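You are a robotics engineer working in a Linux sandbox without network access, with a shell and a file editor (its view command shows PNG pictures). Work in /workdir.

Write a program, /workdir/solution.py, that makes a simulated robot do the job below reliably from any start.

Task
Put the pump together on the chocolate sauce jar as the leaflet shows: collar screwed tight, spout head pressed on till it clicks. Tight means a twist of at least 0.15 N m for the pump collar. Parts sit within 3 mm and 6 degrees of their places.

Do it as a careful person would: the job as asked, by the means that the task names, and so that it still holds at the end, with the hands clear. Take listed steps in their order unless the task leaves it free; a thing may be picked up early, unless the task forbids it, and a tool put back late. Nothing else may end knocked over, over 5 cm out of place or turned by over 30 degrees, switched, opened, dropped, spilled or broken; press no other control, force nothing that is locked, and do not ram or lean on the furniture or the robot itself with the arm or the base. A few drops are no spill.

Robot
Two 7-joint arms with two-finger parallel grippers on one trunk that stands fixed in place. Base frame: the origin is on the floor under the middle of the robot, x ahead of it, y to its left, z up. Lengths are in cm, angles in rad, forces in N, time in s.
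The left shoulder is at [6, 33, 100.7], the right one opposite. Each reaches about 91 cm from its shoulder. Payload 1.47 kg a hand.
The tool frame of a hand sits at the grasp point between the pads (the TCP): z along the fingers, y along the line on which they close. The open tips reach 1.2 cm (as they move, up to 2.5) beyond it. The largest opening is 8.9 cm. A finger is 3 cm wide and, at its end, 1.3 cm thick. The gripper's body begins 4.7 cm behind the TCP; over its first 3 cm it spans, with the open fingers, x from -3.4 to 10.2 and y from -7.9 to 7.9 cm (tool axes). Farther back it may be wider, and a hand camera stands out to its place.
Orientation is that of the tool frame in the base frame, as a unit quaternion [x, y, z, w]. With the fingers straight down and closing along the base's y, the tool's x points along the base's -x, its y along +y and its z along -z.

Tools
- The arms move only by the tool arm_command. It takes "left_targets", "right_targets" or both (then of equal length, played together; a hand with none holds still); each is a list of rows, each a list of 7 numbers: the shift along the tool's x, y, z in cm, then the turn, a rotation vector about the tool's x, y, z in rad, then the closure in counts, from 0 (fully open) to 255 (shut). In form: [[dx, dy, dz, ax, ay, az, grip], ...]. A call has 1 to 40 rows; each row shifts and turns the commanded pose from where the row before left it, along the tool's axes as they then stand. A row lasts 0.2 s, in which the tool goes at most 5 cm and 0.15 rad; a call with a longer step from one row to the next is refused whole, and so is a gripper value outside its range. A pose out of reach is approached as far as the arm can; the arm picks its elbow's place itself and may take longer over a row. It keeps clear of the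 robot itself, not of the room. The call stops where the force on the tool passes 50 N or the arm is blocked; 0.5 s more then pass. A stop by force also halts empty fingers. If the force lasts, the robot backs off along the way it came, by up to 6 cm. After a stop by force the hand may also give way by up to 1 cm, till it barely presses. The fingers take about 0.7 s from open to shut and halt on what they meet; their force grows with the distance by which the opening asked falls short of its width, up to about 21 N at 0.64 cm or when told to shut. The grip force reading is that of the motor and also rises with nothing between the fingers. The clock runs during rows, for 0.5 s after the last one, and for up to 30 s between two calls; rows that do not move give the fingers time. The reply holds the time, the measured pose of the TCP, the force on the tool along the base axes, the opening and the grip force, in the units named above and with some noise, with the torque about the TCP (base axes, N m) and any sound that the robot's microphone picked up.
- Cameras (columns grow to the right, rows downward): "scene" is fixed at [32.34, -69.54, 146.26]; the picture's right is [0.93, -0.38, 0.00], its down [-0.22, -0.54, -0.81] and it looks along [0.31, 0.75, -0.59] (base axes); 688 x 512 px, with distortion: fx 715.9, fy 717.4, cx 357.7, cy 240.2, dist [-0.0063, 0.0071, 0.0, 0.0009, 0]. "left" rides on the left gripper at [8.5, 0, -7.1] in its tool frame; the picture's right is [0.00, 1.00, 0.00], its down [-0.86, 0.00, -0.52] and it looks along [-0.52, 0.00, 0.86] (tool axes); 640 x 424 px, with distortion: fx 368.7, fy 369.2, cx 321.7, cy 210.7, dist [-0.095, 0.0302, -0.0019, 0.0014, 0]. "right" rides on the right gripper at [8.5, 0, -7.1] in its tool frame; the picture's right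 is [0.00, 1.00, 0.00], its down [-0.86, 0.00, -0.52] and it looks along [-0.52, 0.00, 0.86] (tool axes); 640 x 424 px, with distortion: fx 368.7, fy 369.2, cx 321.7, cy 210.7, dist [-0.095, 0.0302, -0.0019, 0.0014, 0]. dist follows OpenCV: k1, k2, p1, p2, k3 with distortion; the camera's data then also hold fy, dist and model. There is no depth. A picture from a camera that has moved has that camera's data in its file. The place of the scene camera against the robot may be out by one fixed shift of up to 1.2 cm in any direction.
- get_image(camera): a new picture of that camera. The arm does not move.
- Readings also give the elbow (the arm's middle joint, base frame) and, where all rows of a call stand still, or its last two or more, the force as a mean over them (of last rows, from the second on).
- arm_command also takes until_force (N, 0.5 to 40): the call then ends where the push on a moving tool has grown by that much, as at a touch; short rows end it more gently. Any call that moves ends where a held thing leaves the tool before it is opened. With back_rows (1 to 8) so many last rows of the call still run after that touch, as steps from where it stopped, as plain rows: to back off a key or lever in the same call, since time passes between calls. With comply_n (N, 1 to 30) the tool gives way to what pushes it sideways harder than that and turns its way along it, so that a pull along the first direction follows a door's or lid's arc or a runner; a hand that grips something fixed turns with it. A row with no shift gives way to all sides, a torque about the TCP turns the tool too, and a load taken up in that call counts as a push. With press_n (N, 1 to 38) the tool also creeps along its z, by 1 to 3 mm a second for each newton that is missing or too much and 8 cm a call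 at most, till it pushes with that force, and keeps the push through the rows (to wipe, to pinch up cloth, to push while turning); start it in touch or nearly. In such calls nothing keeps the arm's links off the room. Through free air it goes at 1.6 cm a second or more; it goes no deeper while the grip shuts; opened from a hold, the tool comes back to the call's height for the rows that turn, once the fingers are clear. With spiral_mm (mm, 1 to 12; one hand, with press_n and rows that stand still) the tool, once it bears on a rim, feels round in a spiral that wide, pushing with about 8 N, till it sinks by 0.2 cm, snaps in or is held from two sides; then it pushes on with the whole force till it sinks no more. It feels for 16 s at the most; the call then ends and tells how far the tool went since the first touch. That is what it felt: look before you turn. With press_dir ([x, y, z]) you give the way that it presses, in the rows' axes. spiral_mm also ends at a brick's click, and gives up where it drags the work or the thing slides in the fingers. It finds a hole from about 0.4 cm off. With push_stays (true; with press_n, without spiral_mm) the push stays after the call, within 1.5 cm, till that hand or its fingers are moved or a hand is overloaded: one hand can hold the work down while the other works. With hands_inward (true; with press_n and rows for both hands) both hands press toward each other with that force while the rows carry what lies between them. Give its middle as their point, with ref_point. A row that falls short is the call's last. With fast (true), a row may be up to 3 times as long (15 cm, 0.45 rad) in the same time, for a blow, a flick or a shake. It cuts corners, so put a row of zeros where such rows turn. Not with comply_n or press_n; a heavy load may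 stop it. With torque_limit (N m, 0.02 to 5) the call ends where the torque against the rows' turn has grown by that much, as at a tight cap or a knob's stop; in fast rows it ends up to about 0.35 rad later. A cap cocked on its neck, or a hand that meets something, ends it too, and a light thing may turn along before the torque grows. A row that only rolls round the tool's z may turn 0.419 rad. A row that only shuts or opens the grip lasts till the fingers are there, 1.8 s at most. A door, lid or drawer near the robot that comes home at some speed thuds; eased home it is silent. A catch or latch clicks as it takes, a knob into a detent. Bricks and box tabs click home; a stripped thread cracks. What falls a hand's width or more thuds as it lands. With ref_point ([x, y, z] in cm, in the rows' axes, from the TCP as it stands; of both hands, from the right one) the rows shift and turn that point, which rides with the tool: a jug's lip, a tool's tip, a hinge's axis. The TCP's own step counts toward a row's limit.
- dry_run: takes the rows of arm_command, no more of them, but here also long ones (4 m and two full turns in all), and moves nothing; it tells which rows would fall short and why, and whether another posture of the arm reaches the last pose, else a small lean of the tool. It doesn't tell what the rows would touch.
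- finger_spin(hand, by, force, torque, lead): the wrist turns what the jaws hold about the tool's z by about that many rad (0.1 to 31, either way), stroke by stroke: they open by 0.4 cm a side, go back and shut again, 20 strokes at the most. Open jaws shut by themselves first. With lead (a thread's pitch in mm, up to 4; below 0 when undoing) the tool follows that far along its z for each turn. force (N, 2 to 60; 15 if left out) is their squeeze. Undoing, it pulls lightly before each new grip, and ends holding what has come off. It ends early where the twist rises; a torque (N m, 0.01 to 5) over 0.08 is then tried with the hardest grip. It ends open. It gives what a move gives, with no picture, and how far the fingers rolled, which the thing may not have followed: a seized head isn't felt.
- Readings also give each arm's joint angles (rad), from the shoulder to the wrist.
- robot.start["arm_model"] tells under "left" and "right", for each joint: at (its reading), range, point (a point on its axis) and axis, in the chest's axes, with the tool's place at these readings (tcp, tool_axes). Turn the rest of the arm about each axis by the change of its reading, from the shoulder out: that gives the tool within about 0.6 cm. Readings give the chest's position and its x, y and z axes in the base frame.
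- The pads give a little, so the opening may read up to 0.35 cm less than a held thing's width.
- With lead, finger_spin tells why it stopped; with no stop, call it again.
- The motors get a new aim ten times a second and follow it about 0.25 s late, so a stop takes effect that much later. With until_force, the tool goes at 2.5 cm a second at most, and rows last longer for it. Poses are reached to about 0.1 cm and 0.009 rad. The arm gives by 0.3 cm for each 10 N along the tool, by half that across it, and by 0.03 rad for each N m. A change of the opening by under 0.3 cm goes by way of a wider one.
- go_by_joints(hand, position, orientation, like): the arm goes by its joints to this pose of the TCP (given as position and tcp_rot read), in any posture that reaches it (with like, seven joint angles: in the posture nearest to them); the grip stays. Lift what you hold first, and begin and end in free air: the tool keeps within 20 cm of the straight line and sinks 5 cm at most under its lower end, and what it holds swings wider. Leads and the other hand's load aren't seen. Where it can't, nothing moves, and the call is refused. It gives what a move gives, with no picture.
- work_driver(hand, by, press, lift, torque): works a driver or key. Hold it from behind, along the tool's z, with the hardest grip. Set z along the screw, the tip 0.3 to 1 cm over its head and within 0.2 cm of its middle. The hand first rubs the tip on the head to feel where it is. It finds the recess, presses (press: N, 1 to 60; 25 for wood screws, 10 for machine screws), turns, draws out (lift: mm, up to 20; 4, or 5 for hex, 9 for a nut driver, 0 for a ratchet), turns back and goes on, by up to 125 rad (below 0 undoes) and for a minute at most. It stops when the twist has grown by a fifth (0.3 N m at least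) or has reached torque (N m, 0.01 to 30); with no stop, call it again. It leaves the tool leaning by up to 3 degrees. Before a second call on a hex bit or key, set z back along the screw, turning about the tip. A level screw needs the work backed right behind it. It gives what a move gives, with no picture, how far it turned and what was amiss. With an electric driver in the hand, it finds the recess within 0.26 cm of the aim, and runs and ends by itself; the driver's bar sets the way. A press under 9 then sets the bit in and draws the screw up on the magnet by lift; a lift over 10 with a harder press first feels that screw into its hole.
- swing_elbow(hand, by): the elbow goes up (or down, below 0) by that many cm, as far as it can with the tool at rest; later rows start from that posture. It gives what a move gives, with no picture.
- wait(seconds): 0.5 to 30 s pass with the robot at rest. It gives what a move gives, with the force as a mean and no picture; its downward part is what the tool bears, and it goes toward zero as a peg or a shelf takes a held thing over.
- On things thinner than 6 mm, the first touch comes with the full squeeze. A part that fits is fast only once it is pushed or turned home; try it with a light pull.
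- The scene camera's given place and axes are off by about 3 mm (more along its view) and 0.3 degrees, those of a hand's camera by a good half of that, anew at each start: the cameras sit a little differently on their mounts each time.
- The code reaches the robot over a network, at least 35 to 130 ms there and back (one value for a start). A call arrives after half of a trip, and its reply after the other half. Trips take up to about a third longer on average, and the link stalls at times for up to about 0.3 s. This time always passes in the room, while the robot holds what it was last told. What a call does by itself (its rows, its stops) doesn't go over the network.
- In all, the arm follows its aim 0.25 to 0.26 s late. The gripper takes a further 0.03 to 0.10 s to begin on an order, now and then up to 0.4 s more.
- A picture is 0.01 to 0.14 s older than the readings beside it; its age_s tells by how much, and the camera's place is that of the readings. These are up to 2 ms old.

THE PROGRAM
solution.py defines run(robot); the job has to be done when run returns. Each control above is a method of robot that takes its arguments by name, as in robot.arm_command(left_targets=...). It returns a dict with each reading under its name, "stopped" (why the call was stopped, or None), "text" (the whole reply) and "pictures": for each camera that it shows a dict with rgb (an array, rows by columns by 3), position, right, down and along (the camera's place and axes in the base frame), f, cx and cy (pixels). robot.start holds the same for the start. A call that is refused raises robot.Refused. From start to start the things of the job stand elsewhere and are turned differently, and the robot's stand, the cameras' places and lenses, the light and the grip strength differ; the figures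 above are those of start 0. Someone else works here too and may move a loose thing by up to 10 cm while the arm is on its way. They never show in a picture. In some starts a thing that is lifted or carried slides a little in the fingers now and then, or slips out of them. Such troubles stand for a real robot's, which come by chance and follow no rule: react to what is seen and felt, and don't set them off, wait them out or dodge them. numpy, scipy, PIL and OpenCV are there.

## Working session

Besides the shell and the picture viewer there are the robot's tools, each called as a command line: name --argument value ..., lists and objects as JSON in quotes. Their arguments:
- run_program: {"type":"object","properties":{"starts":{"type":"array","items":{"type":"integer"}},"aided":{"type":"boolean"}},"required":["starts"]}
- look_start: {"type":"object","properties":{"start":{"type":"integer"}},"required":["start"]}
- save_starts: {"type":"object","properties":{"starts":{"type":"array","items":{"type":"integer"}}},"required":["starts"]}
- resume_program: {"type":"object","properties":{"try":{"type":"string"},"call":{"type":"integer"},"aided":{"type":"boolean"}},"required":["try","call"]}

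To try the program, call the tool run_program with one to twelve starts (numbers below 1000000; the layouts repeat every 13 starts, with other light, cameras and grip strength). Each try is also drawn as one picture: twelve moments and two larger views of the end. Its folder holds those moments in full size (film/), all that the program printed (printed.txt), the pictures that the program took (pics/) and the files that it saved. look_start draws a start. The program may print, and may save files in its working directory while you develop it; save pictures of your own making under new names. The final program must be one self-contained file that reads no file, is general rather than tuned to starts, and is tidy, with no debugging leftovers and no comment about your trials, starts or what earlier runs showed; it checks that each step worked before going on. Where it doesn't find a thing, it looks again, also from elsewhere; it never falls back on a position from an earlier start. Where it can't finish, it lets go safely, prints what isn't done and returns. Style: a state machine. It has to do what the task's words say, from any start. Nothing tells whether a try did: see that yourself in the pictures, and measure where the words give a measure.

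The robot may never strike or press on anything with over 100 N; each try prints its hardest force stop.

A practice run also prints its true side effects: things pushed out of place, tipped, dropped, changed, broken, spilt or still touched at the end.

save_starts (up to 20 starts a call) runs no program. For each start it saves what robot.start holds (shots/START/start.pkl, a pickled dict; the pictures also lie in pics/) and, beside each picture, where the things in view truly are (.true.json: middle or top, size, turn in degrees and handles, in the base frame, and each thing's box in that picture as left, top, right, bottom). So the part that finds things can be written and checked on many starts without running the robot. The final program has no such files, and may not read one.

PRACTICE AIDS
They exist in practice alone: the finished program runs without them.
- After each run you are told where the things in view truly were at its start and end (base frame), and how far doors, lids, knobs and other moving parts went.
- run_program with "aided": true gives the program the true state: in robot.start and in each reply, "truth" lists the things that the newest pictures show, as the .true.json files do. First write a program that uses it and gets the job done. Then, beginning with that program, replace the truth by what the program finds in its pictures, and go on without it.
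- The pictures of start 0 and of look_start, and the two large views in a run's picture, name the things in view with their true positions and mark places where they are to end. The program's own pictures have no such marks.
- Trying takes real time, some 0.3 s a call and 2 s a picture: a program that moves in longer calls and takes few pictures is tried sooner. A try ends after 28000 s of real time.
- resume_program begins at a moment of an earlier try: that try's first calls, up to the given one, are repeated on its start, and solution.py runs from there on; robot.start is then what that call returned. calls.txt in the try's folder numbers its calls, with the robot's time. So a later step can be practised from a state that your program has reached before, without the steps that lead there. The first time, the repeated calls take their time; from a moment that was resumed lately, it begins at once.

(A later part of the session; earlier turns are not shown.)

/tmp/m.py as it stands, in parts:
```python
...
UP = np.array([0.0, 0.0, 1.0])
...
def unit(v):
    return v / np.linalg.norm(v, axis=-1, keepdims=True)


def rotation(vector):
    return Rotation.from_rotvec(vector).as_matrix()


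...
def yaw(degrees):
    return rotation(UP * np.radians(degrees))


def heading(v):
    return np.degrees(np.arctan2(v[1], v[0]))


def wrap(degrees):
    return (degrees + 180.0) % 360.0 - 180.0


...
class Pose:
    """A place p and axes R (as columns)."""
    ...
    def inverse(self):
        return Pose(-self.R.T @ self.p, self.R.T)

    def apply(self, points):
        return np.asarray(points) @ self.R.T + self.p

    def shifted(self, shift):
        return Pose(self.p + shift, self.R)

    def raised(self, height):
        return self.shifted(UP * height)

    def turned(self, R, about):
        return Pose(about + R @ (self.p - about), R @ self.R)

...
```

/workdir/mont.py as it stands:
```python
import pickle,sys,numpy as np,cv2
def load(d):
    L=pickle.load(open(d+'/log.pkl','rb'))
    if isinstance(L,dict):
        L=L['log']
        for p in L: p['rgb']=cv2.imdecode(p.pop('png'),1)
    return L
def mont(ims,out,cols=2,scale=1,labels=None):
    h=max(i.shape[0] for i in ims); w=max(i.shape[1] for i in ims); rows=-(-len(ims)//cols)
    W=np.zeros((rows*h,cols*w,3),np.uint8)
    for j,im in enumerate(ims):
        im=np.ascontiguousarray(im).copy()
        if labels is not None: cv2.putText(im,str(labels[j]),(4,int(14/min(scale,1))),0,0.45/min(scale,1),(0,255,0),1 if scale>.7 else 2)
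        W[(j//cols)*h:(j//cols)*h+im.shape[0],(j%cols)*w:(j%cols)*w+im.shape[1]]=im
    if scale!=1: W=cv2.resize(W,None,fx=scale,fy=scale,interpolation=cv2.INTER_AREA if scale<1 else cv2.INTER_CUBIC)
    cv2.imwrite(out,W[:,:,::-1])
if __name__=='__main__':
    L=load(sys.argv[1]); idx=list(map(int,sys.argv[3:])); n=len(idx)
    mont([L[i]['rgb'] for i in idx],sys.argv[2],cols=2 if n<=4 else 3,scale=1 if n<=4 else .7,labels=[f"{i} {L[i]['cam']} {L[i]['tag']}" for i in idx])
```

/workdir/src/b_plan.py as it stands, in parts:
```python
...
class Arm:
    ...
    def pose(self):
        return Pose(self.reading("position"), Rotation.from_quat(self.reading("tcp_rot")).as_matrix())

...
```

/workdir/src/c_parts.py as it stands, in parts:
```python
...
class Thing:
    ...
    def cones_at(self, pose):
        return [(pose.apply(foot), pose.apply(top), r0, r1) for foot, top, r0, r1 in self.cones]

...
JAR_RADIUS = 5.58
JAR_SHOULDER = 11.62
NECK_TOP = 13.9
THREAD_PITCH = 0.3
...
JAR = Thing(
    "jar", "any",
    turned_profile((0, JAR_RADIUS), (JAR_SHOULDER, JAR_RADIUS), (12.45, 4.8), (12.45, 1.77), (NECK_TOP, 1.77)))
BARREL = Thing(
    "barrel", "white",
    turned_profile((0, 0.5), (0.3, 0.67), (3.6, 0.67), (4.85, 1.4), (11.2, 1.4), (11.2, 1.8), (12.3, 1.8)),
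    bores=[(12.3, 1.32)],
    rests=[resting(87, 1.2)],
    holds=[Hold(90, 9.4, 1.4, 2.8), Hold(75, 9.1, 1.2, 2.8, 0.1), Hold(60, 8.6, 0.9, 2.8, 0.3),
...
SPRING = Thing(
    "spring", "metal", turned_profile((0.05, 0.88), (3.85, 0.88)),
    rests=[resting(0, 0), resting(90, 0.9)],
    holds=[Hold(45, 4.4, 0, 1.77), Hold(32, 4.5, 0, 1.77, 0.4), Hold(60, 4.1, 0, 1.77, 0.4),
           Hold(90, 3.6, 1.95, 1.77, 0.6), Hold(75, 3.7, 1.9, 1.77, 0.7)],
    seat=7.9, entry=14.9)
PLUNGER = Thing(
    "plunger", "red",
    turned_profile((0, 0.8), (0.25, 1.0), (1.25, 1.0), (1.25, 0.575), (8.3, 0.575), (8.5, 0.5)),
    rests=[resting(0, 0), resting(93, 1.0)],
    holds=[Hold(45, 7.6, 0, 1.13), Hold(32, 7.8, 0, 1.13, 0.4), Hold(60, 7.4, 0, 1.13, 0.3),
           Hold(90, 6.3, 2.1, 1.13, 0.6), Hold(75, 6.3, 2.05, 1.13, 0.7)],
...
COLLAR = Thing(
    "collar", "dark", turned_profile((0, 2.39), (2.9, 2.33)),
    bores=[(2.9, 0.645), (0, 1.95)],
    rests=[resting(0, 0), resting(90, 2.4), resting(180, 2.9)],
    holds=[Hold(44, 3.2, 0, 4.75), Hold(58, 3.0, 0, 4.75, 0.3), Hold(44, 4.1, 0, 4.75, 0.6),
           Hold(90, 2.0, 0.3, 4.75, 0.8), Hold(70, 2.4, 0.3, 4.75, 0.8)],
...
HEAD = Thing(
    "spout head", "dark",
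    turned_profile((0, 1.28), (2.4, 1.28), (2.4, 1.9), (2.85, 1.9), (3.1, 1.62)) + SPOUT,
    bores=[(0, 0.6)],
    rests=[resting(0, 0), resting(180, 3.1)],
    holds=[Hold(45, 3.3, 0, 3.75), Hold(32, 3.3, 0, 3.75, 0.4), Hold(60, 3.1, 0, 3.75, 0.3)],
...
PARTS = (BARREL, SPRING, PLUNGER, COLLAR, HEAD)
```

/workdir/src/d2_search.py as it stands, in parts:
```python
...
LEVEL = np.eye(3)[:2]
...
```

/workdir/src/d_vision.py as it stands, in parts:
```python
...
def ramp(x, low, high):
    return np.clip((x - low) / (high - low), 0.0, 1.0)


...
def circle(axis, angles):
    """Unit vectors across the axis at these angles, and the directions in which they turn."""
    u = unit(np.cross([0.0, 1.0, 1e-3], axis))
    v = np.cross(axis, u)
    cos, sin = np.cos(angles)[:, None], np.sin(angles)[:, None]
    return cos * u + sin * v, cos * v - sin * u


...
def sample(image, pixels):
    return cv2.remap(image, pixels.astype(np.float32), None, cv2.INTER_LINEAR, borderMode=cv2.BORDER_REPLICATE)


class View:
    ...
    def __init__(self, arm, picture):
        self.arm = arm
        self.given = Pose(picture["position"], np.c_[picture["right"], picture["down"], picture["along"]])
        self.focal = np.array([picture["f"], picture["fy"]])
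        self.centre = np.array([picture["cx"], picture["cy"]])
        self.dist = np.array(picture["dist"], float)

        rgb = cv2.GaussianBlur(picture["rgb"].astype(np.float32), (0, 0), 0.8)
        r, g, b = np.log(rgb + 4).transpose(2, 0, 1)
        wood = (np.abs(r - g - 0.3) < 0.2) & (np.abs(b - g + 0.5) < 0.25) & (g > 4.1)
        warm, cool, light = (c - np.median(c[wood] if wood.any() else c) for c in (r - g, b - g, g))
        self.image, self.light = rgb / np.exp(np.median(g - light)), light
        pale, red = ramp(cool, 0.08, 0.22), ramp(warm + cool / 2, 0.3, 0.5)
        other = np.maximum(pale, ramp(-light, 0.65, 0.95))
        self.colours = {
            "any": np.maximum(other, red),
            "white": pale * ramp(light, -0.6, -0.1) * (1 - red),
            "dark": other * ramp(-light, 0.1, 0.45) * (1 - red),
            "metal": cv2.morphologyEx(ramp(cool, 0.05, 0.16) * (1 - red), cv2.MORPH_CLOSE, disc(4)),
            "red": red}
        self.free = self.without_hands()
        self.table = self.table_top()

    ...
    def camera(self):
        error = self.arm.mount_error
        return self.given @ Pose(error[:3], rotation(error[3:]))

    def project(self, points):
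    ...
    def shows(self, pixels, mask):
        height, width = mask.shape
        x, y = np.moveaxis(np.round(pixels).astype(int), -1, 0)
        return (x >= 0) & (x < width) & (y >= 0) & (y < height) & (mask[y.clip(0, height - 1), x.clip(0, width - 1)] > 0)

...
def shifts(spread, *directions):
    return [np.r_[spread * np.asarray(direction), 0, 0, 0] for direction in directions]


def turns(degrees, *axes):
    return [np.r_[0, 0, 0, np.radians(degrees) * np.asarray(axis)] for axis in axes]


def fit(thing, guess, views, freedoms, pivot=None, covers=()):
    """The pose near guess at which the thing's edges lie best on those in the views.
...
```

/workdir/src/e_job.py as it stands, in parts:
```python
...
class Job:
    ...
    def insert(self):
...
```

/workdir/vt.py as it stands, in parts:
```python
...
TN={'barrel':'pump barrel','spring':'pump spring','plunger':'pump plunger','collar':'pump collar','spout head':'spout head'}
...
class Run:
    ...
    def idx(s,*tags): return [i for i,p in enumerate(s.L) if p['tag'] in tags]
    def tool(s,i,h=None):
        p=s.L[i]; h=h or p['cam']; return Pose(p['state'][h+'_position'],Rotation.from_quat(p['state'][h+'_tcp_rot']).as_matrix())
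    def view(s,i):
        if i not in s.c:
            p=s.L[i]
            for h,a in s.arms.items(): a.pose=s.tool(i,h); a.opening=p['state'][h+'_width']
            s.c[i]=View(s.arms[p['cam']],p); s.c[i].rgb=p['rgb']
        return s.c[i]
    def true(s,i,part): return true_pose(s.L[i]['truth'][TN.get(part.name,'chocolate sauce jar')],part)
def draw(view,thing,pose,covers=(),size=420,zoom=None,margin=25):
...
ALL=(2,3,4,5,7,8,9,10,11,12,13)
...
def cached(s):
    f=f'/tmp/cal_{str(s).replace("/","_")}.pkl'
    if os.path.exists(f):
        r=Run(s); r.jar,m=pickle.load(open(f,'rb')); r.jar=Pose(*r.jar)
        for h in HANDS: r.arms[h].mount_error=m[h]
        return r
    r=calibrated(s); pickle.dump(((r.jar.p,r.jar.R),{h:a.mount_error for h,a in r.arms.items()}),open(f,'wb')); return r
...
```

View /workdir/v/a.png

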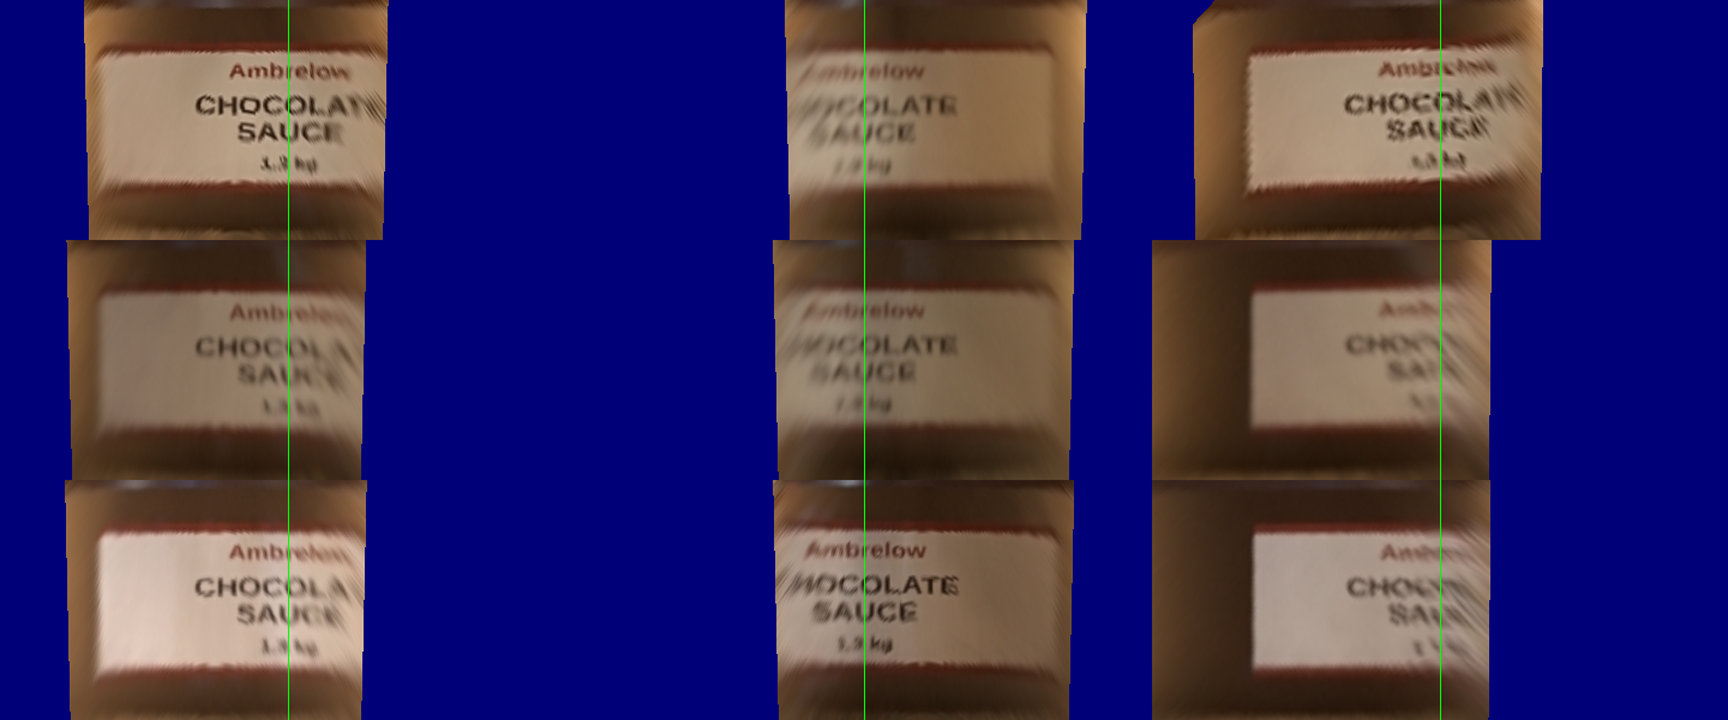

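```bash
cd /workdir; for s in 2 9 5; do echo == $s; awk '/STATE SCREW/,/STATE CHECK/' runs/026_start$s/trace.txt | tail -22 | grep -v "w 6\.\|w 5\." | cut -c1-330; done; python3 - <<'EOF'
import sys; sys.path.insert(0,'/workdir')
from mont import load
for s in (2,3,4,5,8,9,10,11,12,13):
    L=load(f'/workdir/runs/026_start{s}'); print(s,[(p['tag'][:3],p['truth']['chocolate sauce jar']['yaw']) for p in L if p['tag'] in('stroke','check','spout')][2:])
EOF
```

```text
== 2
  #308 t=419.7 arm_c r 1  [74.42  5.65 90.88] az 74.5 tilt 43.0 F [0.3, -0.2, -0.3] M [0.03, -0.02, -0.01] w 4.77 21.7
  #309 t=423.6 arm_c r 16 {'torque_limit': 0.13} [74.47  5.58 90.83] az -15.3 tilt 43.4 F [2.3, -0.7, 0.5] M [0.01, 0.06, 0.0] w 4.77 21.5
  #313 t=430.6 arm_c r 1  [74.42  5.67 90.67] az 74.7 tilt 42.9 F [-0.1, -0.6, 0.2] M [-0.03, -0.02, 0.02] w 4.77 21.6
  #314 t=433.9 arm_c r 16 {'torque_limit': 0.13} [74.34  5.64 90.59] az 6.1 tilt 43.1 F [-0.7, -0.8, -0.2] M [-0.05, 0.01, -0.11] w 4.77 21.3 stopped in row 14 (right hand): the torque grew by the amount asked
stop at 1089.2171879286034
  #317 t=438.4 arm_c r 1  [74.36  5.69 90.63] az 39.7 tilt 43.0 F [0.0, -1.0, 0.4] M [-0.04, 0.02, 0.01] w 4.77 22.0
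  #318 t=440.3 arm_c r 6 {'press_n': 11} [74.36  5.69 90.63] az 39.6 tilt 43.4 F [-3.3, -2.8, 10.3] M [-0.13, 0.11, -0.01] w 4.77 21.9
  #319 t=442.0 arm_c r 6 {'press_n': 11, 'torque_limit': 0.26} [74.38  5.77 90.62] az 35.8 tilt 43.6 F [0.5, 0.8, 0.1] M [0.0, -0.05, -0.03] w 4.77 21.5 stopped in row 4 (right hand): the torque grew by the amount asked
  #322 t=445.7 arm_c r 1  [74.39  5.78 90.58] az 39.8 tilt 43.2 F [-1.2, 1.5, -0.2] M [0.23, 0.11, 0.0] w 4.76 21.5
  #323 t=447.5 arm_c r 6 {'press_n': 11} [74.39  5.78 90.58] az 39.8 tilt 43.5 F [-3.9, -1.1, 11.5] M [0.12, 0.28, 0.04] w 4.76 21.9
  #324 t=448.6 arm_c r 6 {'press_n': 11, 'torque_limit': 0.26} [74.41  5.76 90.58] az 38.9 tilt 43.5 F [-1.3, 1.0, 0.1] M [0.05, 0.06, -0.01] w 4.76 21.8 stopped in row 3 (right hand): the torque grew by the amount asked
STATE CHECK collar
== 9
  #310 t=415.5 arm_c r 1  [69.13 -4.47 90.77] az 69.5 tilt 42.7 F [-0.2, 0.8, -0.1] M [0.01, 0.0, 0.03] w 4.78 20.3
  #311 t=419.4 arm_c r 16 {'torque_limit': 0.13} [69.12 -4.46 90.73] az -20.4 tilt 43.3 F [-0.2, -1.6, -0.3] M [-0.03, -0.02, 0.01] w 4.78 20.6
  #315 t=426.3 arm_c r 1  [69.22 -4.34 90.6 ] az 69.7 tilt 42.7 F [-1.4, 1.4, 0.3] M [0.01, -0.01, 0.01] w 4.75 21.2
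  #316 t=430.3 arm_c r 16 {'torque_limit': 0.13} [69.19 -4.42 90.57] az -12.2 tilt 43.1 F [-0.9, 0.1, -0.1] M [0.06, -0.05, -0.02] w 4.75 20.4 stopped in row 16 (right hand): the torque grew by the amount asked
stop at 1100.8401480435843
  #319 t=435.2 arm_c r 1  [69.2  -4.33 90.65] az 34.5 tilt 43.0 F [0.1, 0.5, -0.3] M [0.01, -0.01, 0.01] w 4.68 21.0
  #320 t=437.1 arm_c r 6 {'press_n': 11} [69.21 -4.32 90.63] az 34.4 tilt 43.5 F [-3.8, -2.5, 11.1] M [-0.15, 0.07, -0.07] w 4.68 20.4
  #321 t=438.5 arm_c r 6 {'press_n': 11, 'torque_limit': 0.26} [69.25 -4.29 90.61] az 30.6 tilt 43.7 F [-1.2, 0.7, -0.8] M [-0.07, -0.04, -0.17] w 4.65 20.4 stopped in row 4 (right hand): the torque grew by the amount asked
  #324 t=442.2 arm_c r 1  [69.18 -4.34 90.53] az 34.7 tilt 42.9 F [-0.6, -0.1, 0.3] M [0.03, -0.01, 0.01] w 4.73 21.2
  #325 t=444.0 arm_c r 6 {'press_n': 11} [69.2  -4.33 90.51] az 34.6 tilt 43.2 F [-5.3, -3.7, 11.9] M [-0.14, 0.14, -0.03] w 4.73 20.9
  #326 t=445.6 arm_c r 6 {'press_n': 11, 'torque_limit': 0.26} [69.28 -4.31 90.48] az 29.9 tilt 43.6 F [-0.3, -0.6, 0.3] M [-0.01, -0.06, -0.01] w 4.64 19.7 stopped in row 5 (right hand): the torque grew by the amount asked
STATE CHECK collar
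== 5
  #300 t=391.4 arm_c r 1  [69.44 -3.96 90.76] az 69.5 tilt 42.9 F [1.2, -2.6, 0.2] M [0.01, -0.03, -0.01] w 4.67 27.9
  #301 t=395.2 arm_c r 16 {'torque_limit': 0.13} [69.47 -3.88 90.7 ] az -20.3 tilt 43.0 F [-1.7, 0.6, -0.1] M [-0.04, -0.04, -0.03] w 4.67 27.9
  #304 t=400.8 arm_c r 1  [69.47 -3.88 90.74] az 69.6 tilt 42.8 F [0.3, -0.1, 1.3] M [-0.24, -0.1, 0.0] w 4.63 27.8
  #305 t=404.4 arm_c r 16 {'torque_limit': 0.13} [69.62 -4.16 90.69] az -6.3 tilt 43.4 F [-0.3, 1.3, -0.1] M [0.02, -0.01, 0.0] w 4.63 27.3 stopped in row 15 (right hand): the torque grew by the amount asked
stop at 1096.6465793070395
  #308 t=409.0 arm_c r 1  [69.58 -4.06 90.7 ] az 34.7 tilt 42.9 F [2.3, -2.0, 2.9] M [-0.03, 0.03, 0.06] w 4.76 27.4
  #309 t=410.8 arm_c r 6 {'press_n': 11} [69.58 -4.06 90.7 ] az 34.6 tilt 43.2 F [-0.8, -4.5, 11.1] M [-0.04, 0.19, 0.0] w 4.76 27.7
  #310 t=412.2 arm_c r 6 {'press_n': 11, 'torque_limit': 0.26} [69.6  -3.98 90.69] az 31.1 tilt 43.4 F [0.8, -0.8, 0.3] M [0.0, 0.03, -0.15] w 4.76 27.9 stopped in row 3 (right hand): the torque grew by the amount asked
  #313 t=415.8 arm_c r 1  [69.5  -4.01 90.6 ] az 34.3 tilt 42.9 F [0.9, -3.2, 0.4] M [0.03, 0.01, -0.01] w 4.82 27.4
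  #314 t=417.6 arm_c r 6 {'press_n': 11} [69.52 -3.97 90.6 ] az 34.4 tilt 43.2 F [-4.6, -6.3, 11.7] M [0.0, 0.19, 0.09] w 4.82 27.9
  #315 t=418.8 arm_c r 6 {'press_n': 11, 'torque_limit': 0.26} [69.5  -3.78 90.59] az 31.9 tilt 43.4 F [-0.2, -0.3, 0.2] M [0.06, -0.07, -0.06] w 4.82 27.6 stopped in row 3 (right hand): the torque grew by the amount asked
STATE CHECK collar
2 [('che', -90.0), ('str', -90.0), ('str', -91.0), ('str', -92.0), ('che', -96.0), ('che', -96.0), ('spo', -96.0)]
3 [('che', -90.0), ('str', -90.0), ('str', -92.0), ('str', -92.0), ('che', -97.0), ('che', -97.0), ('spo', -97.0)]
4 [('che', -90.0), ('str', -90.0), ('str', -91.0), ('str', -92.0), ('str', -95.0), ('che', -110.0), ('che', -110.0), ('spo', -110.0)]
5 [('che', -90.0), ('str', -90.0), ('str', -91.0), ('str', -91.0), ('che', -98.0), ('che', -98.0), ('spo', -98.0)]
8 [('che', -90.0), ('str', -90.0), ('str', -91.0), ('str', -91.0), ('che', -92.0), ('che', -92.0), ('spo', -92.0)]
9 [('che', -90.0), ('str', -90.0), ('str', -92.0), ('str', -95.0), ('che', -107.0), ('che', -107.0), ('spo', -107.0)]
10 [('che', -90.0), ('str', -90.0), ('str', -94.0), ('str', -94.0), ('che', -105.0), ('che', -105.0), ('spo', -105.0)]
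11 [('che', -90.0), ('str', -90.0), ('str', -92.0), ('str', -93.0), ('che', -98.0), ('che', -98.0), ('spo', -98.0)]
12 [('che', -90.0), ('str', -90.0), ('str', -92.0), ('str', -94.0), ('che', -97.0), ('che', -97.0), ('spo', -97.0)]
13 [('che', -90.0), ('str', -90.0), ('str', -91.0), ('str', -93.0), ('che', -98.0), ('che', -98.0), ('spo', -98.0)]
```

```bash
cd /workdir; cat > /tmp/t.py <<'EOF'
exec(open('/workdir/vt.py').read())
ims=[]
def maps(rgb):
    rgb=cv2.GaussianBlur(rgb.astype(np.float32),(0,0),1.0); r,g,b=np.log(rgb+4).transpose(2,0,1)
    wood=(np.abs(r-g-.3)<.2)&(np.abs(b-g+.5)<.25)&(g>4.1)
    return [c-np.median(c[wood]) for c in(r-g,b-g,g)]
for s in (3,9,12):
    r=cached(s); io=r.idx('over')
    row=[]
    for i in (io[3]-1,io[3],io[4]-1,io[4],r.idx('spout')[0]):
        v=r.view(i); w,c,l=maps(v.rgb); px=v.project(r.jar.p+UP*21); x=int(np.clip(px[0]-150,0,340)); y=int(np.clip(px[1]-130,0,124))
        ims.append((255*(v.rgb/255.)**.7).astype(np.uint8)[y:y+300,x:x+300]); a=np.clip(128-w*400,0,255); row.append(np.dstack([a,a,np.where(v.free,a,255)]).astype(np.uint8)[y:y+300,x:x+300])
    ims+=row
mont(ims,'v/a.png',5,.9)
EOF
python3 /tmp/t.py 2>&1| head
```

```text
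(no output)
```

View /workdir/v/a.png

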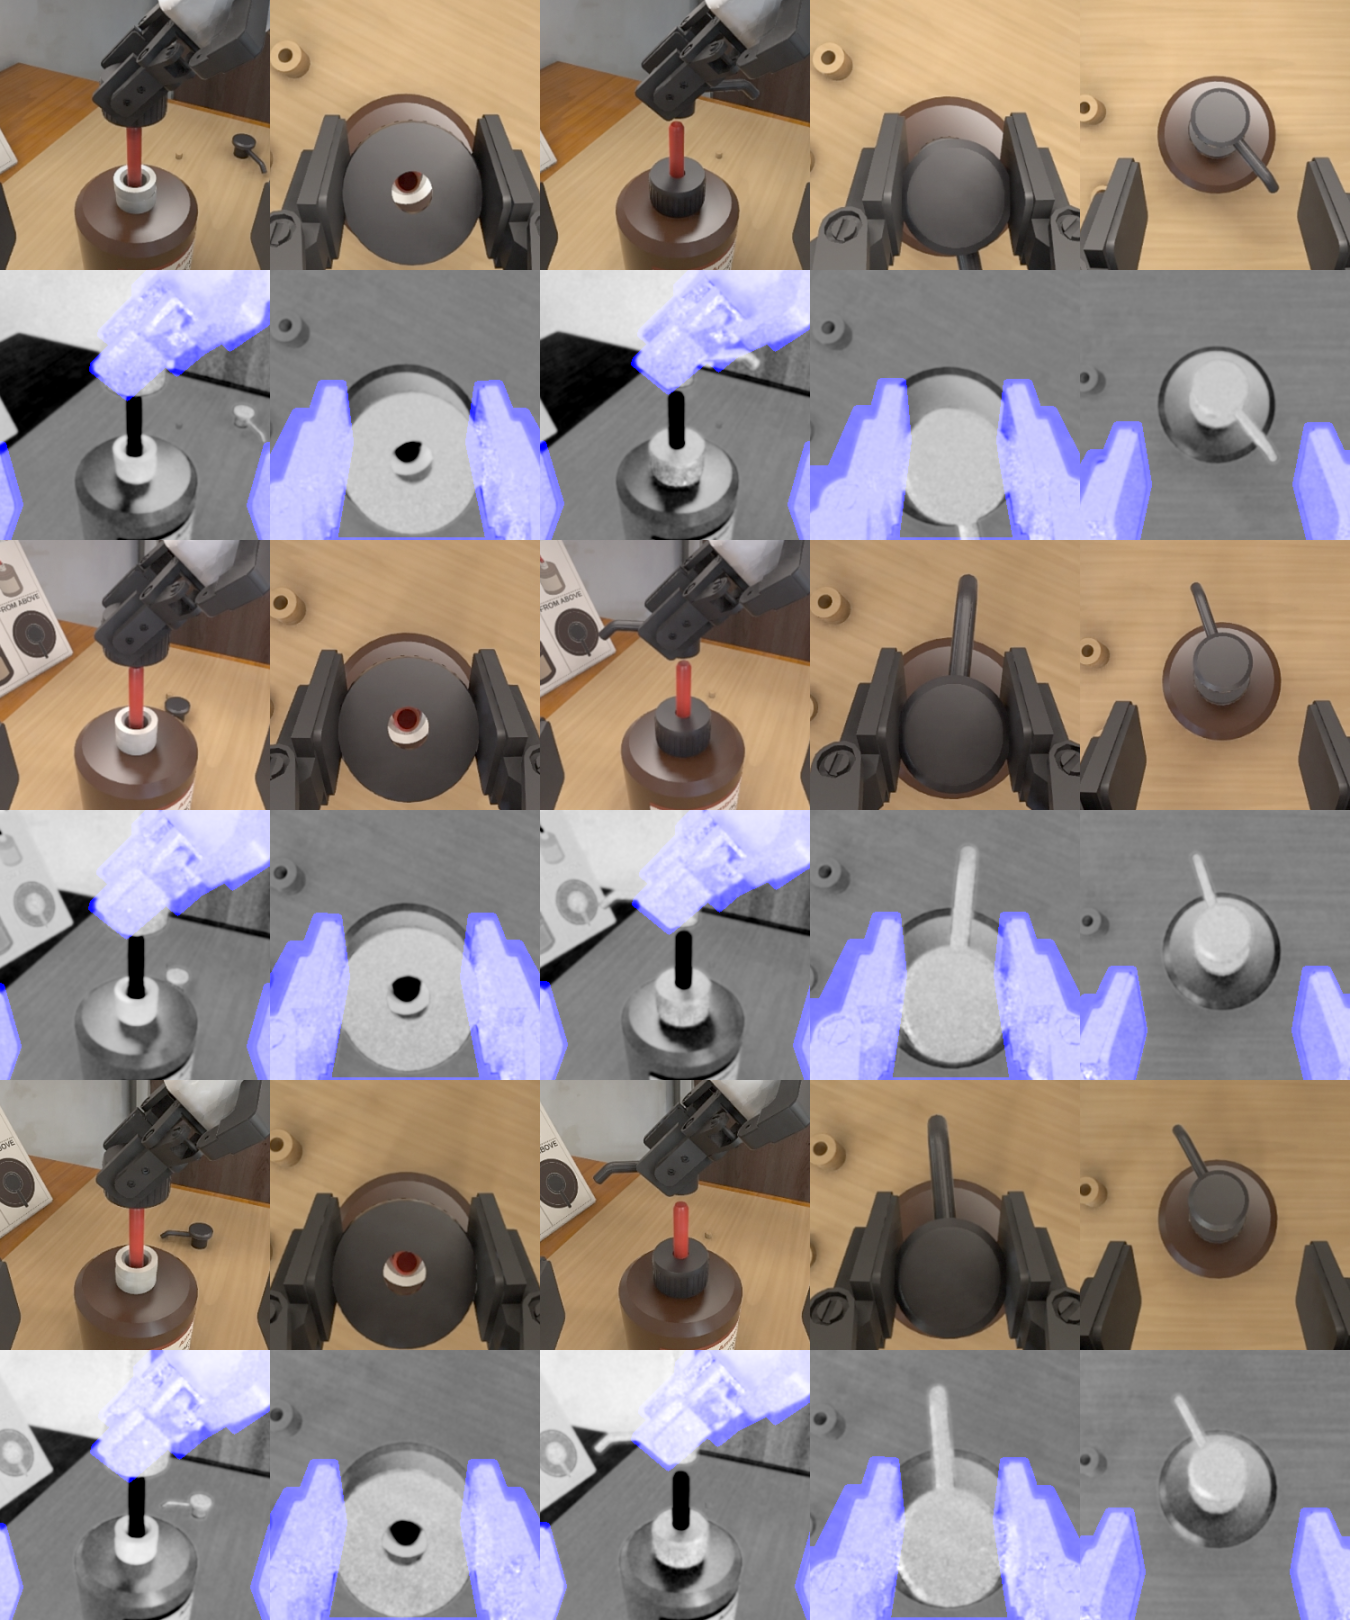

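```bash
cd /workdir; python3 - <<'EOF'
p='/workdir/src/d_vision.py'; s=open(p).read()
s=s.replace('''        self.image, self.light = rgb / np.exp(np.median(g - light)), light
''','''        self.image = np.dstack([rgb / np.exp(np.median(g - light)), np.clip(warm, -0.25, 0.0) * 1.2])
        self.light = light
''')
s=s.replace('''            "dark": other * ramp(-light, 0.1, 0.45) * (1 - red),''','''            "dark": ramp(-warm, 0.05, 0.19) * ramp(-light, 0.0, 0.35),''')
open(p,'w').write(s)
EOF
cat > ih.py <<'EOF'
exec(open('/workdir/vt.py').read())
rng=np.random.default_rng(0); E={}; ims=[]
which=[PARTS[int(a)] for a in sys.argv[1:]] or PARTS
for s in ALL:
    r=cached(s)
    for k,io in enumerate(r.idx('over')):
        p=PARTS[k]
        if p not in which: continue
        g=[i for i in r.idx('gripped') if i<io][-1]; n=g-1; T=r.true(n,p); c=T.apply(p.middle)
        f=fit(p,T,[r.view(n)],shifts(.4,X,Y)+turns(5,Z),c,JAR.cones_at(r.jar)); e=f.pose.apply(p.middle)-c
        E.setdefault((p.name,'near'),[]).append([e[0],e[1],0,0,f.support])
        held=r.tool(g).inverse()@f.pose
        a=held.axis*[1,0,1]; w=np.cross(held.axis,unit(a)); held=held.turned(rotation(w),held.apply(p.middle)); held.p[1]=0
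        tt=r.L[io]['truth'][TN[p.name]]; tl=r.tool(io); P=tl@held; Rt=tl.R; piv=tl.apply([0,0,1.]); fw=np.cross(Rt[:,1],-UP)
        slid=tt['tilt']>1
        TP=Pose(P.p+np.array(tt['centre'])-P.apply([2.2 if p is HEAD else 0,0,2 if p is SPRING else p.length/2]),P.R)
        if not slid and p is not HEAD: e=P.p-TP.p; E.setdefault((p.name,'nominal'),[]).append([e@fw,e@Rt[:,1],e[2],0,1])
        for name,vs in(('own',[io]),('own2',[io,io-2]),('side',[io,io-1])):
            for _ in range(2):
                G=P.turned(rotation(Rt[:,1]*np.radians(rng.normal()*3)),piv).shifted(Rt@(rng.normal(size=3)*[.2,0,.2]))
                if name=='own2':
                    v=r.view(io-2); import copy; v2=copy.copy(v); v2.given=tl@r.tool(io-2).inverse()@v.given; V=[r.view(io),v2]
                else: V=[r.view(i) for i in vs]
                f=fit(p,G,V,shifts(.25,Rt[:,0],Rt[:,2])+turns(3.5,Rt[:,1])+shifts(.06,Rt[:,1])+(turns(4,Z) if p is HEAD else []),piv)
                e=f.pose.p-P.p; row=[e@fw,e@Rt[:,1],e[2],np.degrees((f.pose.axis-P.axis)@fw),f.support]
                if slid: print('slid',s,p.name,name,np.array(row))
                else: E.setdefault((p.name,name),[]).append(row)
            if s in(3,9) and name!='own2': ims.append(draw(r.view(vs[-1]),p,f.pose,size=280,margin=14))
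for k,e in sorted(E.items()):
    e=np.array(e); print('%-22s'%' '.join(k),'mean',e.mean(0),'sd',e.std(0),'max',np.abs(e).max(0)[:4],'%.2f'%e[:,4].min())
mont(ims,'v/a.png',4)
EOF
python3 ih.py 3 4 2>&1 | head -40
```

```text
slid 3 spout head own [ 0.34  0.01 -0.02 -4.9   0.85]
slid 3 spout head own [ 0.32  0.01 -0.03 -4.34  0.87]
slid 3 spout head own2 [ 0.18  0.03 -0.06 -2.4   0.88]
slid 3 spout head own2 [-0.01  0.03 -0.13  1.59  0.87]
slid 3 spout head side [ 0.21  0.02 -0.   -1.92  0.91]
slid 3 spout head side [ 0.21  0.02 -0.01 -1.9   0.9 ]
slid 4 collar own [-0.05  0.07 -0.   -2.54  0.82]
slid 4 collar own [-0.03  0.07 -0.11 -4.08  0.92]
slid 4 collar own2 [-0.08  0.07 -0.14 -3.08  0.95]
slid 4 collar own2 [-0.11  0.07 -0.16 -2.34  0.94]
slid 4 collar side [-0.08  0.07  0.01 -1.65  0.79]
slid 4 collar side [-0.03  0.07 -0.09 -4.07  0.85]
collar near            mean [ 0.01 -0.01  0.    0.    0.98] sd [0.04 0.05 0.   0.   0.06] max [0.07 0.1  0.   0.  ] 0.81
collar nominal         mean [ 0.04  0.   -0.06  0.    1.  ] sd [0.05 0.03 0.03 0.   0.  ] max [0.11 0.05 0.12 0.  ] 1.00
collar own             mean [-0.01  0.03 -0.1  -0.1   0.93] sd [0.14 0.04 0.1  3.2  0.07] max [0.27 0.09 0.26 5.14] 0.81
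collar own2            mean [ 0.03  0.04 -0.12 -1.61  0.93] sd [0.1  0.04 0.07 2.04 0.04] max [0.24 0.12 0.24 4.75] 0.84
collar side            mean [ 0.03  0.03 -0.02 -0.59  0.83] sd [0.08 0.04 0.1  1.65 0.08] max [0.19 0.09 0.22 3.87] 0.66
spout head near        mean [-0.02 -0.03  0.    0.    0.99] sd [0.06 0.08 0.   0.   0.02] max [0.12 0.12 0.   0.  ] 0.94
spout head own         mean [ 0.06  0.04 -0.05 -1.13  0.99] sd [0.11 0.03 0.08 1.7  0.02] max [0.26 0.09 0.22 4.12] 0.93
spout head own2        mean [ 0.03  0.04 -0.05 -0.59  0.97] sd [0.1  0.03 0.07 1.47 0.03] max [0.19 0.09 0.18 4.38] 0.89
spout head side        mean [ 0.05  0.03 -0.03 -1.12  0.91] sd [0.11 0.03 0.09 1.47 0.08] max [0.24 0.07 0.17 3.85] 0.65
```

```bash
cd /workdir; cat > /tmp/t.py <<'EOF'
exec(open('/workdir/vt.py').read())
rng=np.random.default_rng(1); E={}
def cones(J,parts): return [c for p in parts for c in p.cones_at(J.raised(p.seat))]
def pump(fitted): return Thing('pump','any',JAR.cones+cones(Pose([0,0,0]),[p for p in fitted if p in(BARREL,COLLAR)]),bores=[(14.9,1.32)] if BARREL in fitted else [])
for s in ALL:
    r=cached(s)
    for k,io in enumerate(r.idx('over')):
        p=PARTS[k]; T=r.true(io,JAR); T.p[2]=r.jar.p[2]; fitted=PARTS[:k]
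        for name,ii in(('target',[io-2]),('side',[io-1]),('both',[io-2,io-1]),('all',[io-2,io-1,io])):
            vs=[r.view(i) for i in ii]; G=T.shifted(rng.normal(size=3)*[.3,.3,0])
            for n2,th,cov in(('jar',JAR,cones(G,fitted)),('pump',pump(fitted),cones(G,[q for q in fitted if q is PLUNGER]))):
                f=fit(th,G,vs,shifts(.4,*LEVEL),covers=cov); E.setdefault((n2,name,min(k,1)+(k==4)),[]).append([*(f.pose.p-T.p)[:2],f.support])
            if k>=3:
                c=np.array(r.L[io]['truth']['pump plunger']['centre']); G=T.raised(PLUNGER.seat)
                f=fit(PLUNGER,G,vs,shifts(.2,*LEVEL,UP)+turns(1.5,*LEVEL),G.apply(UP*4),JAR.cones_at(T)+cones(T,[q for q in fitted if q is not PLUNGER]))
                E.setdefault(('rod',name,k),[]).append([*(f.pose.apply(PLUNGER.middle)-c),*(f.pose.apply(UP*8.5)-T.p)[:2],f.support])
                if name=='both': print(s,k,'tip',(f.pose.apply(UP*8.5)-T.p),'true mid',c-T.p,r.L[io]['truth']['pump plunger']['tilt'])
for k,e in sorted(E.items()):
    e=np.array(e); print('%-22s'%str(k),'mean',e.mean(0),'sd',e.std(0),'max',np.abs(e).max(0)[:-1],'%.2f'%e[:,-1].min())
EOF
python3 /tmp/t.py 2>&1| head -70
```

```text
2 3 tip [-0.03  0.01 20.58] true mid [-0.1  0.  16.1] 0
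2 4 tip [-0.14 -0.18 20.32] true mid [-0.1  0.  16.1] 0
3 3 tip [ 0.2   0.07 20.14] true mid [ 0.1  0.  16.1] 0
3 4 tip [ 0.08  0.06 20.26] true mid [ 0.   0.1 16.1] 0
4 3 tip [-0.02 -0.05 20.38] true mid [ 0.    0.   16.07] 0
4 4 tip [ 0.03 -0.09 20.31] true mid [ 0.    0.   16.07] 0
5 3 tip [ 0.02 -0.15 20.48] true mid [ 0.   -0.1  16.09] 0
5 4 tip [-0.09  0.03 20.31] true mid [ 0.    0.   16.09] 0
8 3 tip [ 0.06  0.03 20.41] true mid [ 0.1   0.   16.13] 0
8 4 tip [-0.06  0.14 20.35] true mid [ 0.   -0.1  16.13] 0
9 3 tip [-0.01 -0.1  20.36] true mid [ 0.    0.   16.08] 0
9 4 tip [-0.1  -0.13 20.44] true mid [ 0.   -0.1  16.08] 0
10 3 tip [ 0.02 -0.04 20.43] true mid [ 0.1   0.   16.11] 0
10 4 tip [-0.02 -0.01 20.26] true mid [ 0.    0.   16.11] 0
11 3 tip [ 0.04  0.03 20.45] true mid [ 0.    0.1  16.12] 0
11 4 tip [-0.06  0.21 20.37] true mid [ 0.    0.1  16.12] 0
12 3 tip [-0.01 -0.04 20.57] true mid [ 0.   0.  16.1] 0
12 4 tip [ 0.05 -0.17 20.27] true mid [ 0.   0.  16.1] 0
13 3 tip [ 0.01  0.04 20.45] true mid [ 0.    0.1  16.07] 0
13 4 tip [ 0.02  0.03 20.34] true mid [ 0.    0.1  16.07] 0
('jar', 'all', 0)      mean [0.01 0.   0.61] sd [0.04 0.05 0.05] max [0.08 0.09] 0.53
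('jar', 'all', 1)      mean [ 0.01 -0.    0.81] sd [0.03 0.04 0.08] max [0.06 0.08] 0.68
('jar', 'all', 2)      mean [-0.02 -0.01  0.79] sd [0.04 0.05 0.02] max [0.08 0.07] 0.76
('jar', 'both', 0)     mean [0.02 0.   0.66] sd [0.04 0.06 0.06] max [0.09 0.09] 0.57
('jar', 'both', 1)     mean [ 0.  -0.   0.8] sd [0.04 0.04 0.06] max [0.06 0.09] 0.64
('jar', 'both', 2)     mean [-0.02 -0.    0.76] sd [0.05 0.05 0.03] max [0.09 0.07] 0.72
('jar', 'side', 0)     mean [ 0.02 -0.    0.79] sd [0.04 0.06 0.06] max [0.09 0.09] 0.70
('jar', 'side', 1)     mean [0.01 0.01 0.81] sd [0.05 0.08 0.06] max [0.09 0.23] 0.70
('jar', 'side', 2)     mean [-0.02 -0.01  0.85] sd [0.05 0.05 0.03] max [0.08 0.09] 0.81
('jar', 'target', 0)   mean [-0.12  0.16  0.13] sd [0.23 0.32 0.15] max [0.56 0.59] 0.00
('jar', 'target', 1)   mean [ 0.   -0.    0.87] sd [0.03 0.04 0.12] max [0.07 0.1 ] 0.67
('jar', 'target', 2)   mean [-0.01 -0.    0.64] sd [0.05 0.05 0.03] max [0.09 0.08] 0.61
('pump', 'all', 0)     mean [0.01 0.   0.61] sd [0.04 0.05 0.05] max [0.08 0.09] 0.53
('pump', 'all', 1)     mean [ 0.01 -0.    0.81] sd [0.03 0.04 0.08] max [0.06 0.08] 0.69
('pump', 'all', 2)     mean [-0.02 -0.01  0.8 ] sd [0.04 0.05 0.02] max [0.08 0.07] 0.77
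('pump', 'both', 0)    mean [0.02 0.   0.66] sd [0.04 0.06 0.06] max [0.09 0.09] 0.57
('pump', 'both', 1)    mean [ 0.01 -0.    0.8 ] sd [0.03 0.04 0.06] max [0.07 0.08] 0.63
('pump', 'both', 2)    mean [-0.02 -0.    0.77] sd [0.04 0.05 0.03] max [0.08 0.07] 0.74
('pump', 'side', 0)    mean [ 0.02 -0.    0.79] sd [0.04 0.06 0.06] max [0.09 0.09] 0.70
('pump', 'side', 1)    mean [0.01 0.02 0.83] sd [0.05 0.08 0.05] max [0.1  0.24] 0.72
('pump', 'side', 2)    mean [-0.02 -0.01  0.87] sd [0.05 0.06 0.03] max [0.09 0.09] 0.83
('pump', 'target', 0)  mean [-0.12  0.16  0.13] sd [0.23 0.32 0.15] max [0.56 0.59] 0.00
('pump', 'target', 1)  mean [ 0.   -0.    0.87] sd [0.03 0.04 0.12] max [0.07 0.09] 0.66
('pump', 'target', 2)  mean [-0.01 -0.    0.64] sd [0.05 0.05 0.03] max [0.09 0.08] 0.61
('rod', 'all', 3)      mean [ 0.   -0.04  0.12  0.01 -0.02  0.91] sd [0.06 0.04 0.07 0.05 0.07 0.05] max [0.13 0.07 0.26 0.16 0.15] 0.77
('rod', 'all', 4)      mean [-0.03 -0.01 -0.03 -0.03 -0.02  0.61] sd [0.04 0.11 0.05 0.07 0.12 0.1 ] max [0.1  0.22 0.1  0.15 0.21] 0.45
('rod', 'both', 3)     mean [-0.   -0.04  0.08  0.03 -0.02  0.92] sd [0.06 0.04 0.12 0.06 0.06 0.06] max [0.11 0.09 0.23 0.2  0.15] 0.75
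('rod', 'both', 4)     mean [-0.03 -0.01 -0.02 -0.03 -0.01  0.82] sd [0.04 0.1  0.06 0.07 0.12 0.12] max [0.1  0.2  0.1  0.14 0.21] 0.62
('rod', 'side', 3)     mean [-0.03  0.03  0.11 -0.01  0.03  0.91] sd [0.07 0.08 0.17 0.08 0.05 0.04] max [0.11 0.13 0.35 0.16 0.11] 0.86
('rod', 'side', 4)     mean [-0.05  0.05  0.   -0.05  0.06  0.97] sd [0.07 0.09 0.09 0.07 0.06 0.03] max [0.18 0.17 0.14 0.18 0.17] 0.93
('rod', 'target', 3)   mean [-0.11 -0.09  0.11  0.03 -0.02  0.93] sd [0.07 0.04 0.05 0.05 0.06 0.1 ] max [0.22 0.15 0.22 0.15 0.15] 0.62
('rod', 'target', 4)   mean [-0.07 -0.01  0.   -0.04 -0.02  0.62] sd [0.1  0.12 0.06 0.13 0.15 0.25] max [0.29 0.22 0.11 0.38 0.29] 0.32
```

```bash
cd /workdir; cat >> src/d2_search.py <<'EOF'


def find_label(views, jar):
    """The heading of the label's middle, from the steps in brightness at its ends. None if neither shows."""
    angles = np.arange(360)
    outward = circle(UP, np.radians(angles))[0]
    wall = jar.p + JAR_RADIUS * outward + np.linspace(*LABEL_HEIGHTS, 24)[:, None, None] * UP
    score = np.zeros(360)
    for view in views:
        pixels = view.project(wall)
        seen = view.shows(pixels, view.free) & ((unit(view.camera.p - wall) * outward).sum(-1) > 0.25)
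        light = sample(view.light, pixels)
        step = sum(np.roll(light, -k, 1) - np.roll(light, k, 1) for k in (1, 2, 3, 4)) / 4
        step *= np.roll(seen, 4, 1) & np.roll(seen, -4, 1)
        low, high = np.percentile(step, [35, 65], axis=0)
        score += np.roll(np.maximum(low, 0), LABEL_HALF_ANGLE) + np.roll(np.maximum(-high, 0), -LABEL_HALF_ANGLE)
    best = score.argmax()
    near = np.arange(best - 4, best + 5)
    return np.average(near, weights=score[near % 360] ** 2 + 1e-9), score.max(), np.delete(score,near%360).max()
EOF
sed -i 's/^NECK_TOP = 13.9/LABEL_HEIGHTS = (3.4, 9.0)\nLABEL_HALF_ANGLE = 79\nNECK_TOP = 13.9/' src/c_parts.py
cat > /tmp/t.py <<'EOF'
exec(open('/workdir/vt.py').read())
rng=np.random.default_rng(1); E={}
def cones(J,parts): return [c for p in parts for c in p.cones_at(J.raised(p.seat))]
print(circle(UP,np.radians([0,90]))[0])
for s in ALL:
    r=cached(s); ch=r.idx('check'); ca=r.idx('calib')
    print(s,'label',*[np.array(find_label([r.view(i)],r.jar)) for i in (0,1,ca[1],ca[4])])
    if len(ch)<5: continue
    prev=[ca[1]]+ch
    for k,p in enumerate(PARTS):
        if p is SPRING: continue
        for tag,i in(('in',ch[k]),('absent',prev[k])):
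            T=r.true(i,JAR); T.p[2]=r.jar.p[2]; v=[r.view(i)]
            J=fit(JAR,T,v,shifts(.4,*LEVEL),covers=cones(T,PARTS[:k+1])).pose; G=J.raised(p.seat+.3)
            if p is HEAD: G=Pose(G.p,r.true(ch[k],HEAD).R)
            f=fit(p,G,v,shifts(.5,UP)+shifts(.08,*LEVEL)+(turns(8,UP) if p is HEAD else []),covers=JAR.cones_at(J)+cones(J,PARTS[:k]))
            E.setdefault((p.name,tag),[]).append([f.pose.p[2]-J.p[2]-p.seat,f.support,f.detail])
    i=r.idx('spout')[0]; T=r.true(i,JAR); T.p[2]=r.jar.p[2]; v=[r.view(i)]; t=time.time()
    F=[fit(HEAD,Pose(T.p+UP*HEAD.seat,yaw(a)),v,shifts(.15,*LEVEL,UP)+turns(10,UP)) for a in range(0,360,20)]; F.sort(key=lambda f:-f.support-f.detail/2)
    tr=heading(r.true(i,HEAD).R[:,0]); print('    spout %.0f'%tr,[('%.1f %.2f %.2f'%(wrap(heading(f.pose.R[:,0])-tr),f.support,f.detail)) for f in F[:4]],'%.1fs'%(time.time()-t))
for k,e in sorted(E.items()):
    e=np.array(e); print('%-26s'%str(k),'mean',e.mean(0),'min',e.min(0),'max',e.max(0))
EOF
python3 /tmp/t.py 2>&1| head -70
```

```text
[[1. 0. 0.]
 [0. 1. 0.]]
2 label [183.27   0.15   0.03] [179.17   0.83   0.13] [90.54  0.04  0.03] [107.57   0.06   0.04]
    spout -21 ['-0.4 0.83 0.95', '-0.4 0.83 0.95', '-0.4 0.83 0.95', '60.5 0.52 0.95'] 1.4s
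3 label [181.51   0.78   0.11] [177.27   0.73   0.12] [102.63   0.02   0.01] [104.29   0.1    0.07]
    spout -141 ['-0.3 0.77 0.94', '-0.3 0.76 0.94', '-0.3 0.76 0.94', '177.6 0.49 0.95'] 1.4s
4 label [180.23   0.84   0.09] [178.14   0.88   0.12] [223.63   0.02   0.01] [104.7    0.1    0.06]
    spout -112 ['-0.7 0.78 0.88', '-0.7 0.78 0.88', '-107.2 0.44 0.92', '56.0 0.43 0.95'] 1.5s
5 label [180.03   0.91   0.1 ] [178.84   0.52   0.1 ] [252.9    0.02   0.02] [100.62   0.06   0.04]
    spout 25 ['-0.2 0.73 0.92', '-0.2 0.72 0.92', '-0.2 0.72 0.92', '-42.4 0.40 0.97'] 1.5s
7 label [78.29  0.04  0.02] [177.65   1.13   0.15] [104.09   0.03   0.03] [130.91   0.09   0.06]
8 label [181.05   0.78   0.12] [178.02   0.7    0.17] [90.12  0.03  0.03] [102.8    0.09   0.06]
    spout 27 ['-0.3 0.79 0.93', '-0.3 0.79 0.93', '-0.3 0.78 0.93', '29.5 0.47 0.95'] 1.6s
9 label [180.65   1.19   0.1 ] [178.15   0.71   0.07] [252.93   0.04   0.04] [101.43   0.07   0.05]
    spout 18 ['0.7 0.76 0.76', '0.7 0.76 0.76', '0.7 0.76 0.76', '113.4 0.46 0.78'] 1.6s
10 label [181.26   1.15   0.13] [178.36   0.72   0.05] [252.69   0.03   0.03] [101.26   0.07   0.04]
    spout 25 ['0.1 0.90 0.82', '0.1 0.90 0.82', '0.1 0.90 0.80', '-63.5 0.57 0.85'] 1.8s
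11 label [181.51   0.94   0.17] [178.07   0.64   0.07] [253.41   0.03   0.02] [101.92   0.06   0.05]
    spout 25 ['-0.1 0.74 0.93', '-0.1 0.73 0.93', '-0.0 0.73 0.90', '31.7 0.40 0.95'] 1.6s
12 label [180.23   1.26   0.13] [178.31   0.65   0.08] [52.67  0.02  0.02] [135.41   0.08   0.05]
    spout 28 ['0.4 0.92 0.80', '0.5 0.92 0.80', '0.5 0.92 0.80', '-50.8 0.59 0.82'] 1.9s
13 label [184.36   0.2    0.04] [179.17   1.04   0.1 ] [105.31   0.06   0.02] [117.13   0.09   0.07]
    spout 136 ['0.4 0.76 0.72', '0.4 0.76 0.72', '0.4 0.75 0.72', '60.4 0.46 0.70'] 1.5s
('barrel', 'absent')       mean [-1.07  0.82  0.58] min [-1.18  0.44  0.42] max [-0.89  0.98  0.71]
('barrel', 'in')           mean [0.17 0.83 0.73] min [0.08 0.74 0.63] max [0.35 0.89 0.82]
('collar', 'absent')       mean [0.84 0.2  0.4 ] min [0.66 0.14 0.32] max [0.95 0.24 0.49]
('collar', 'in')           mean [-0.2   0.81  0.99] min [-0.25  0.66  0.97] max [-0.16  0.93  1.  ]
('plunger', 'absent')      mean [1.28 0.06 0.31] min [0.97 0.02 0.11] max [1.59 0.16 0.39]
('plunger', 'in')          mean [-0.02  0.98  0.53] min [-0.09  0.94  0.46] max [0.1  1.   0.58]
('spout head', 'absent')   mean [0.45 0.14 0.29] min [-0.26  0.03  0.22] max [1.22 0.22 0.37]
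('spout head', 'in')       mean [-0.07  0.92  0.7 ] min [-0.15  0.69  0.57] max [-0.    1.    0.76]
```

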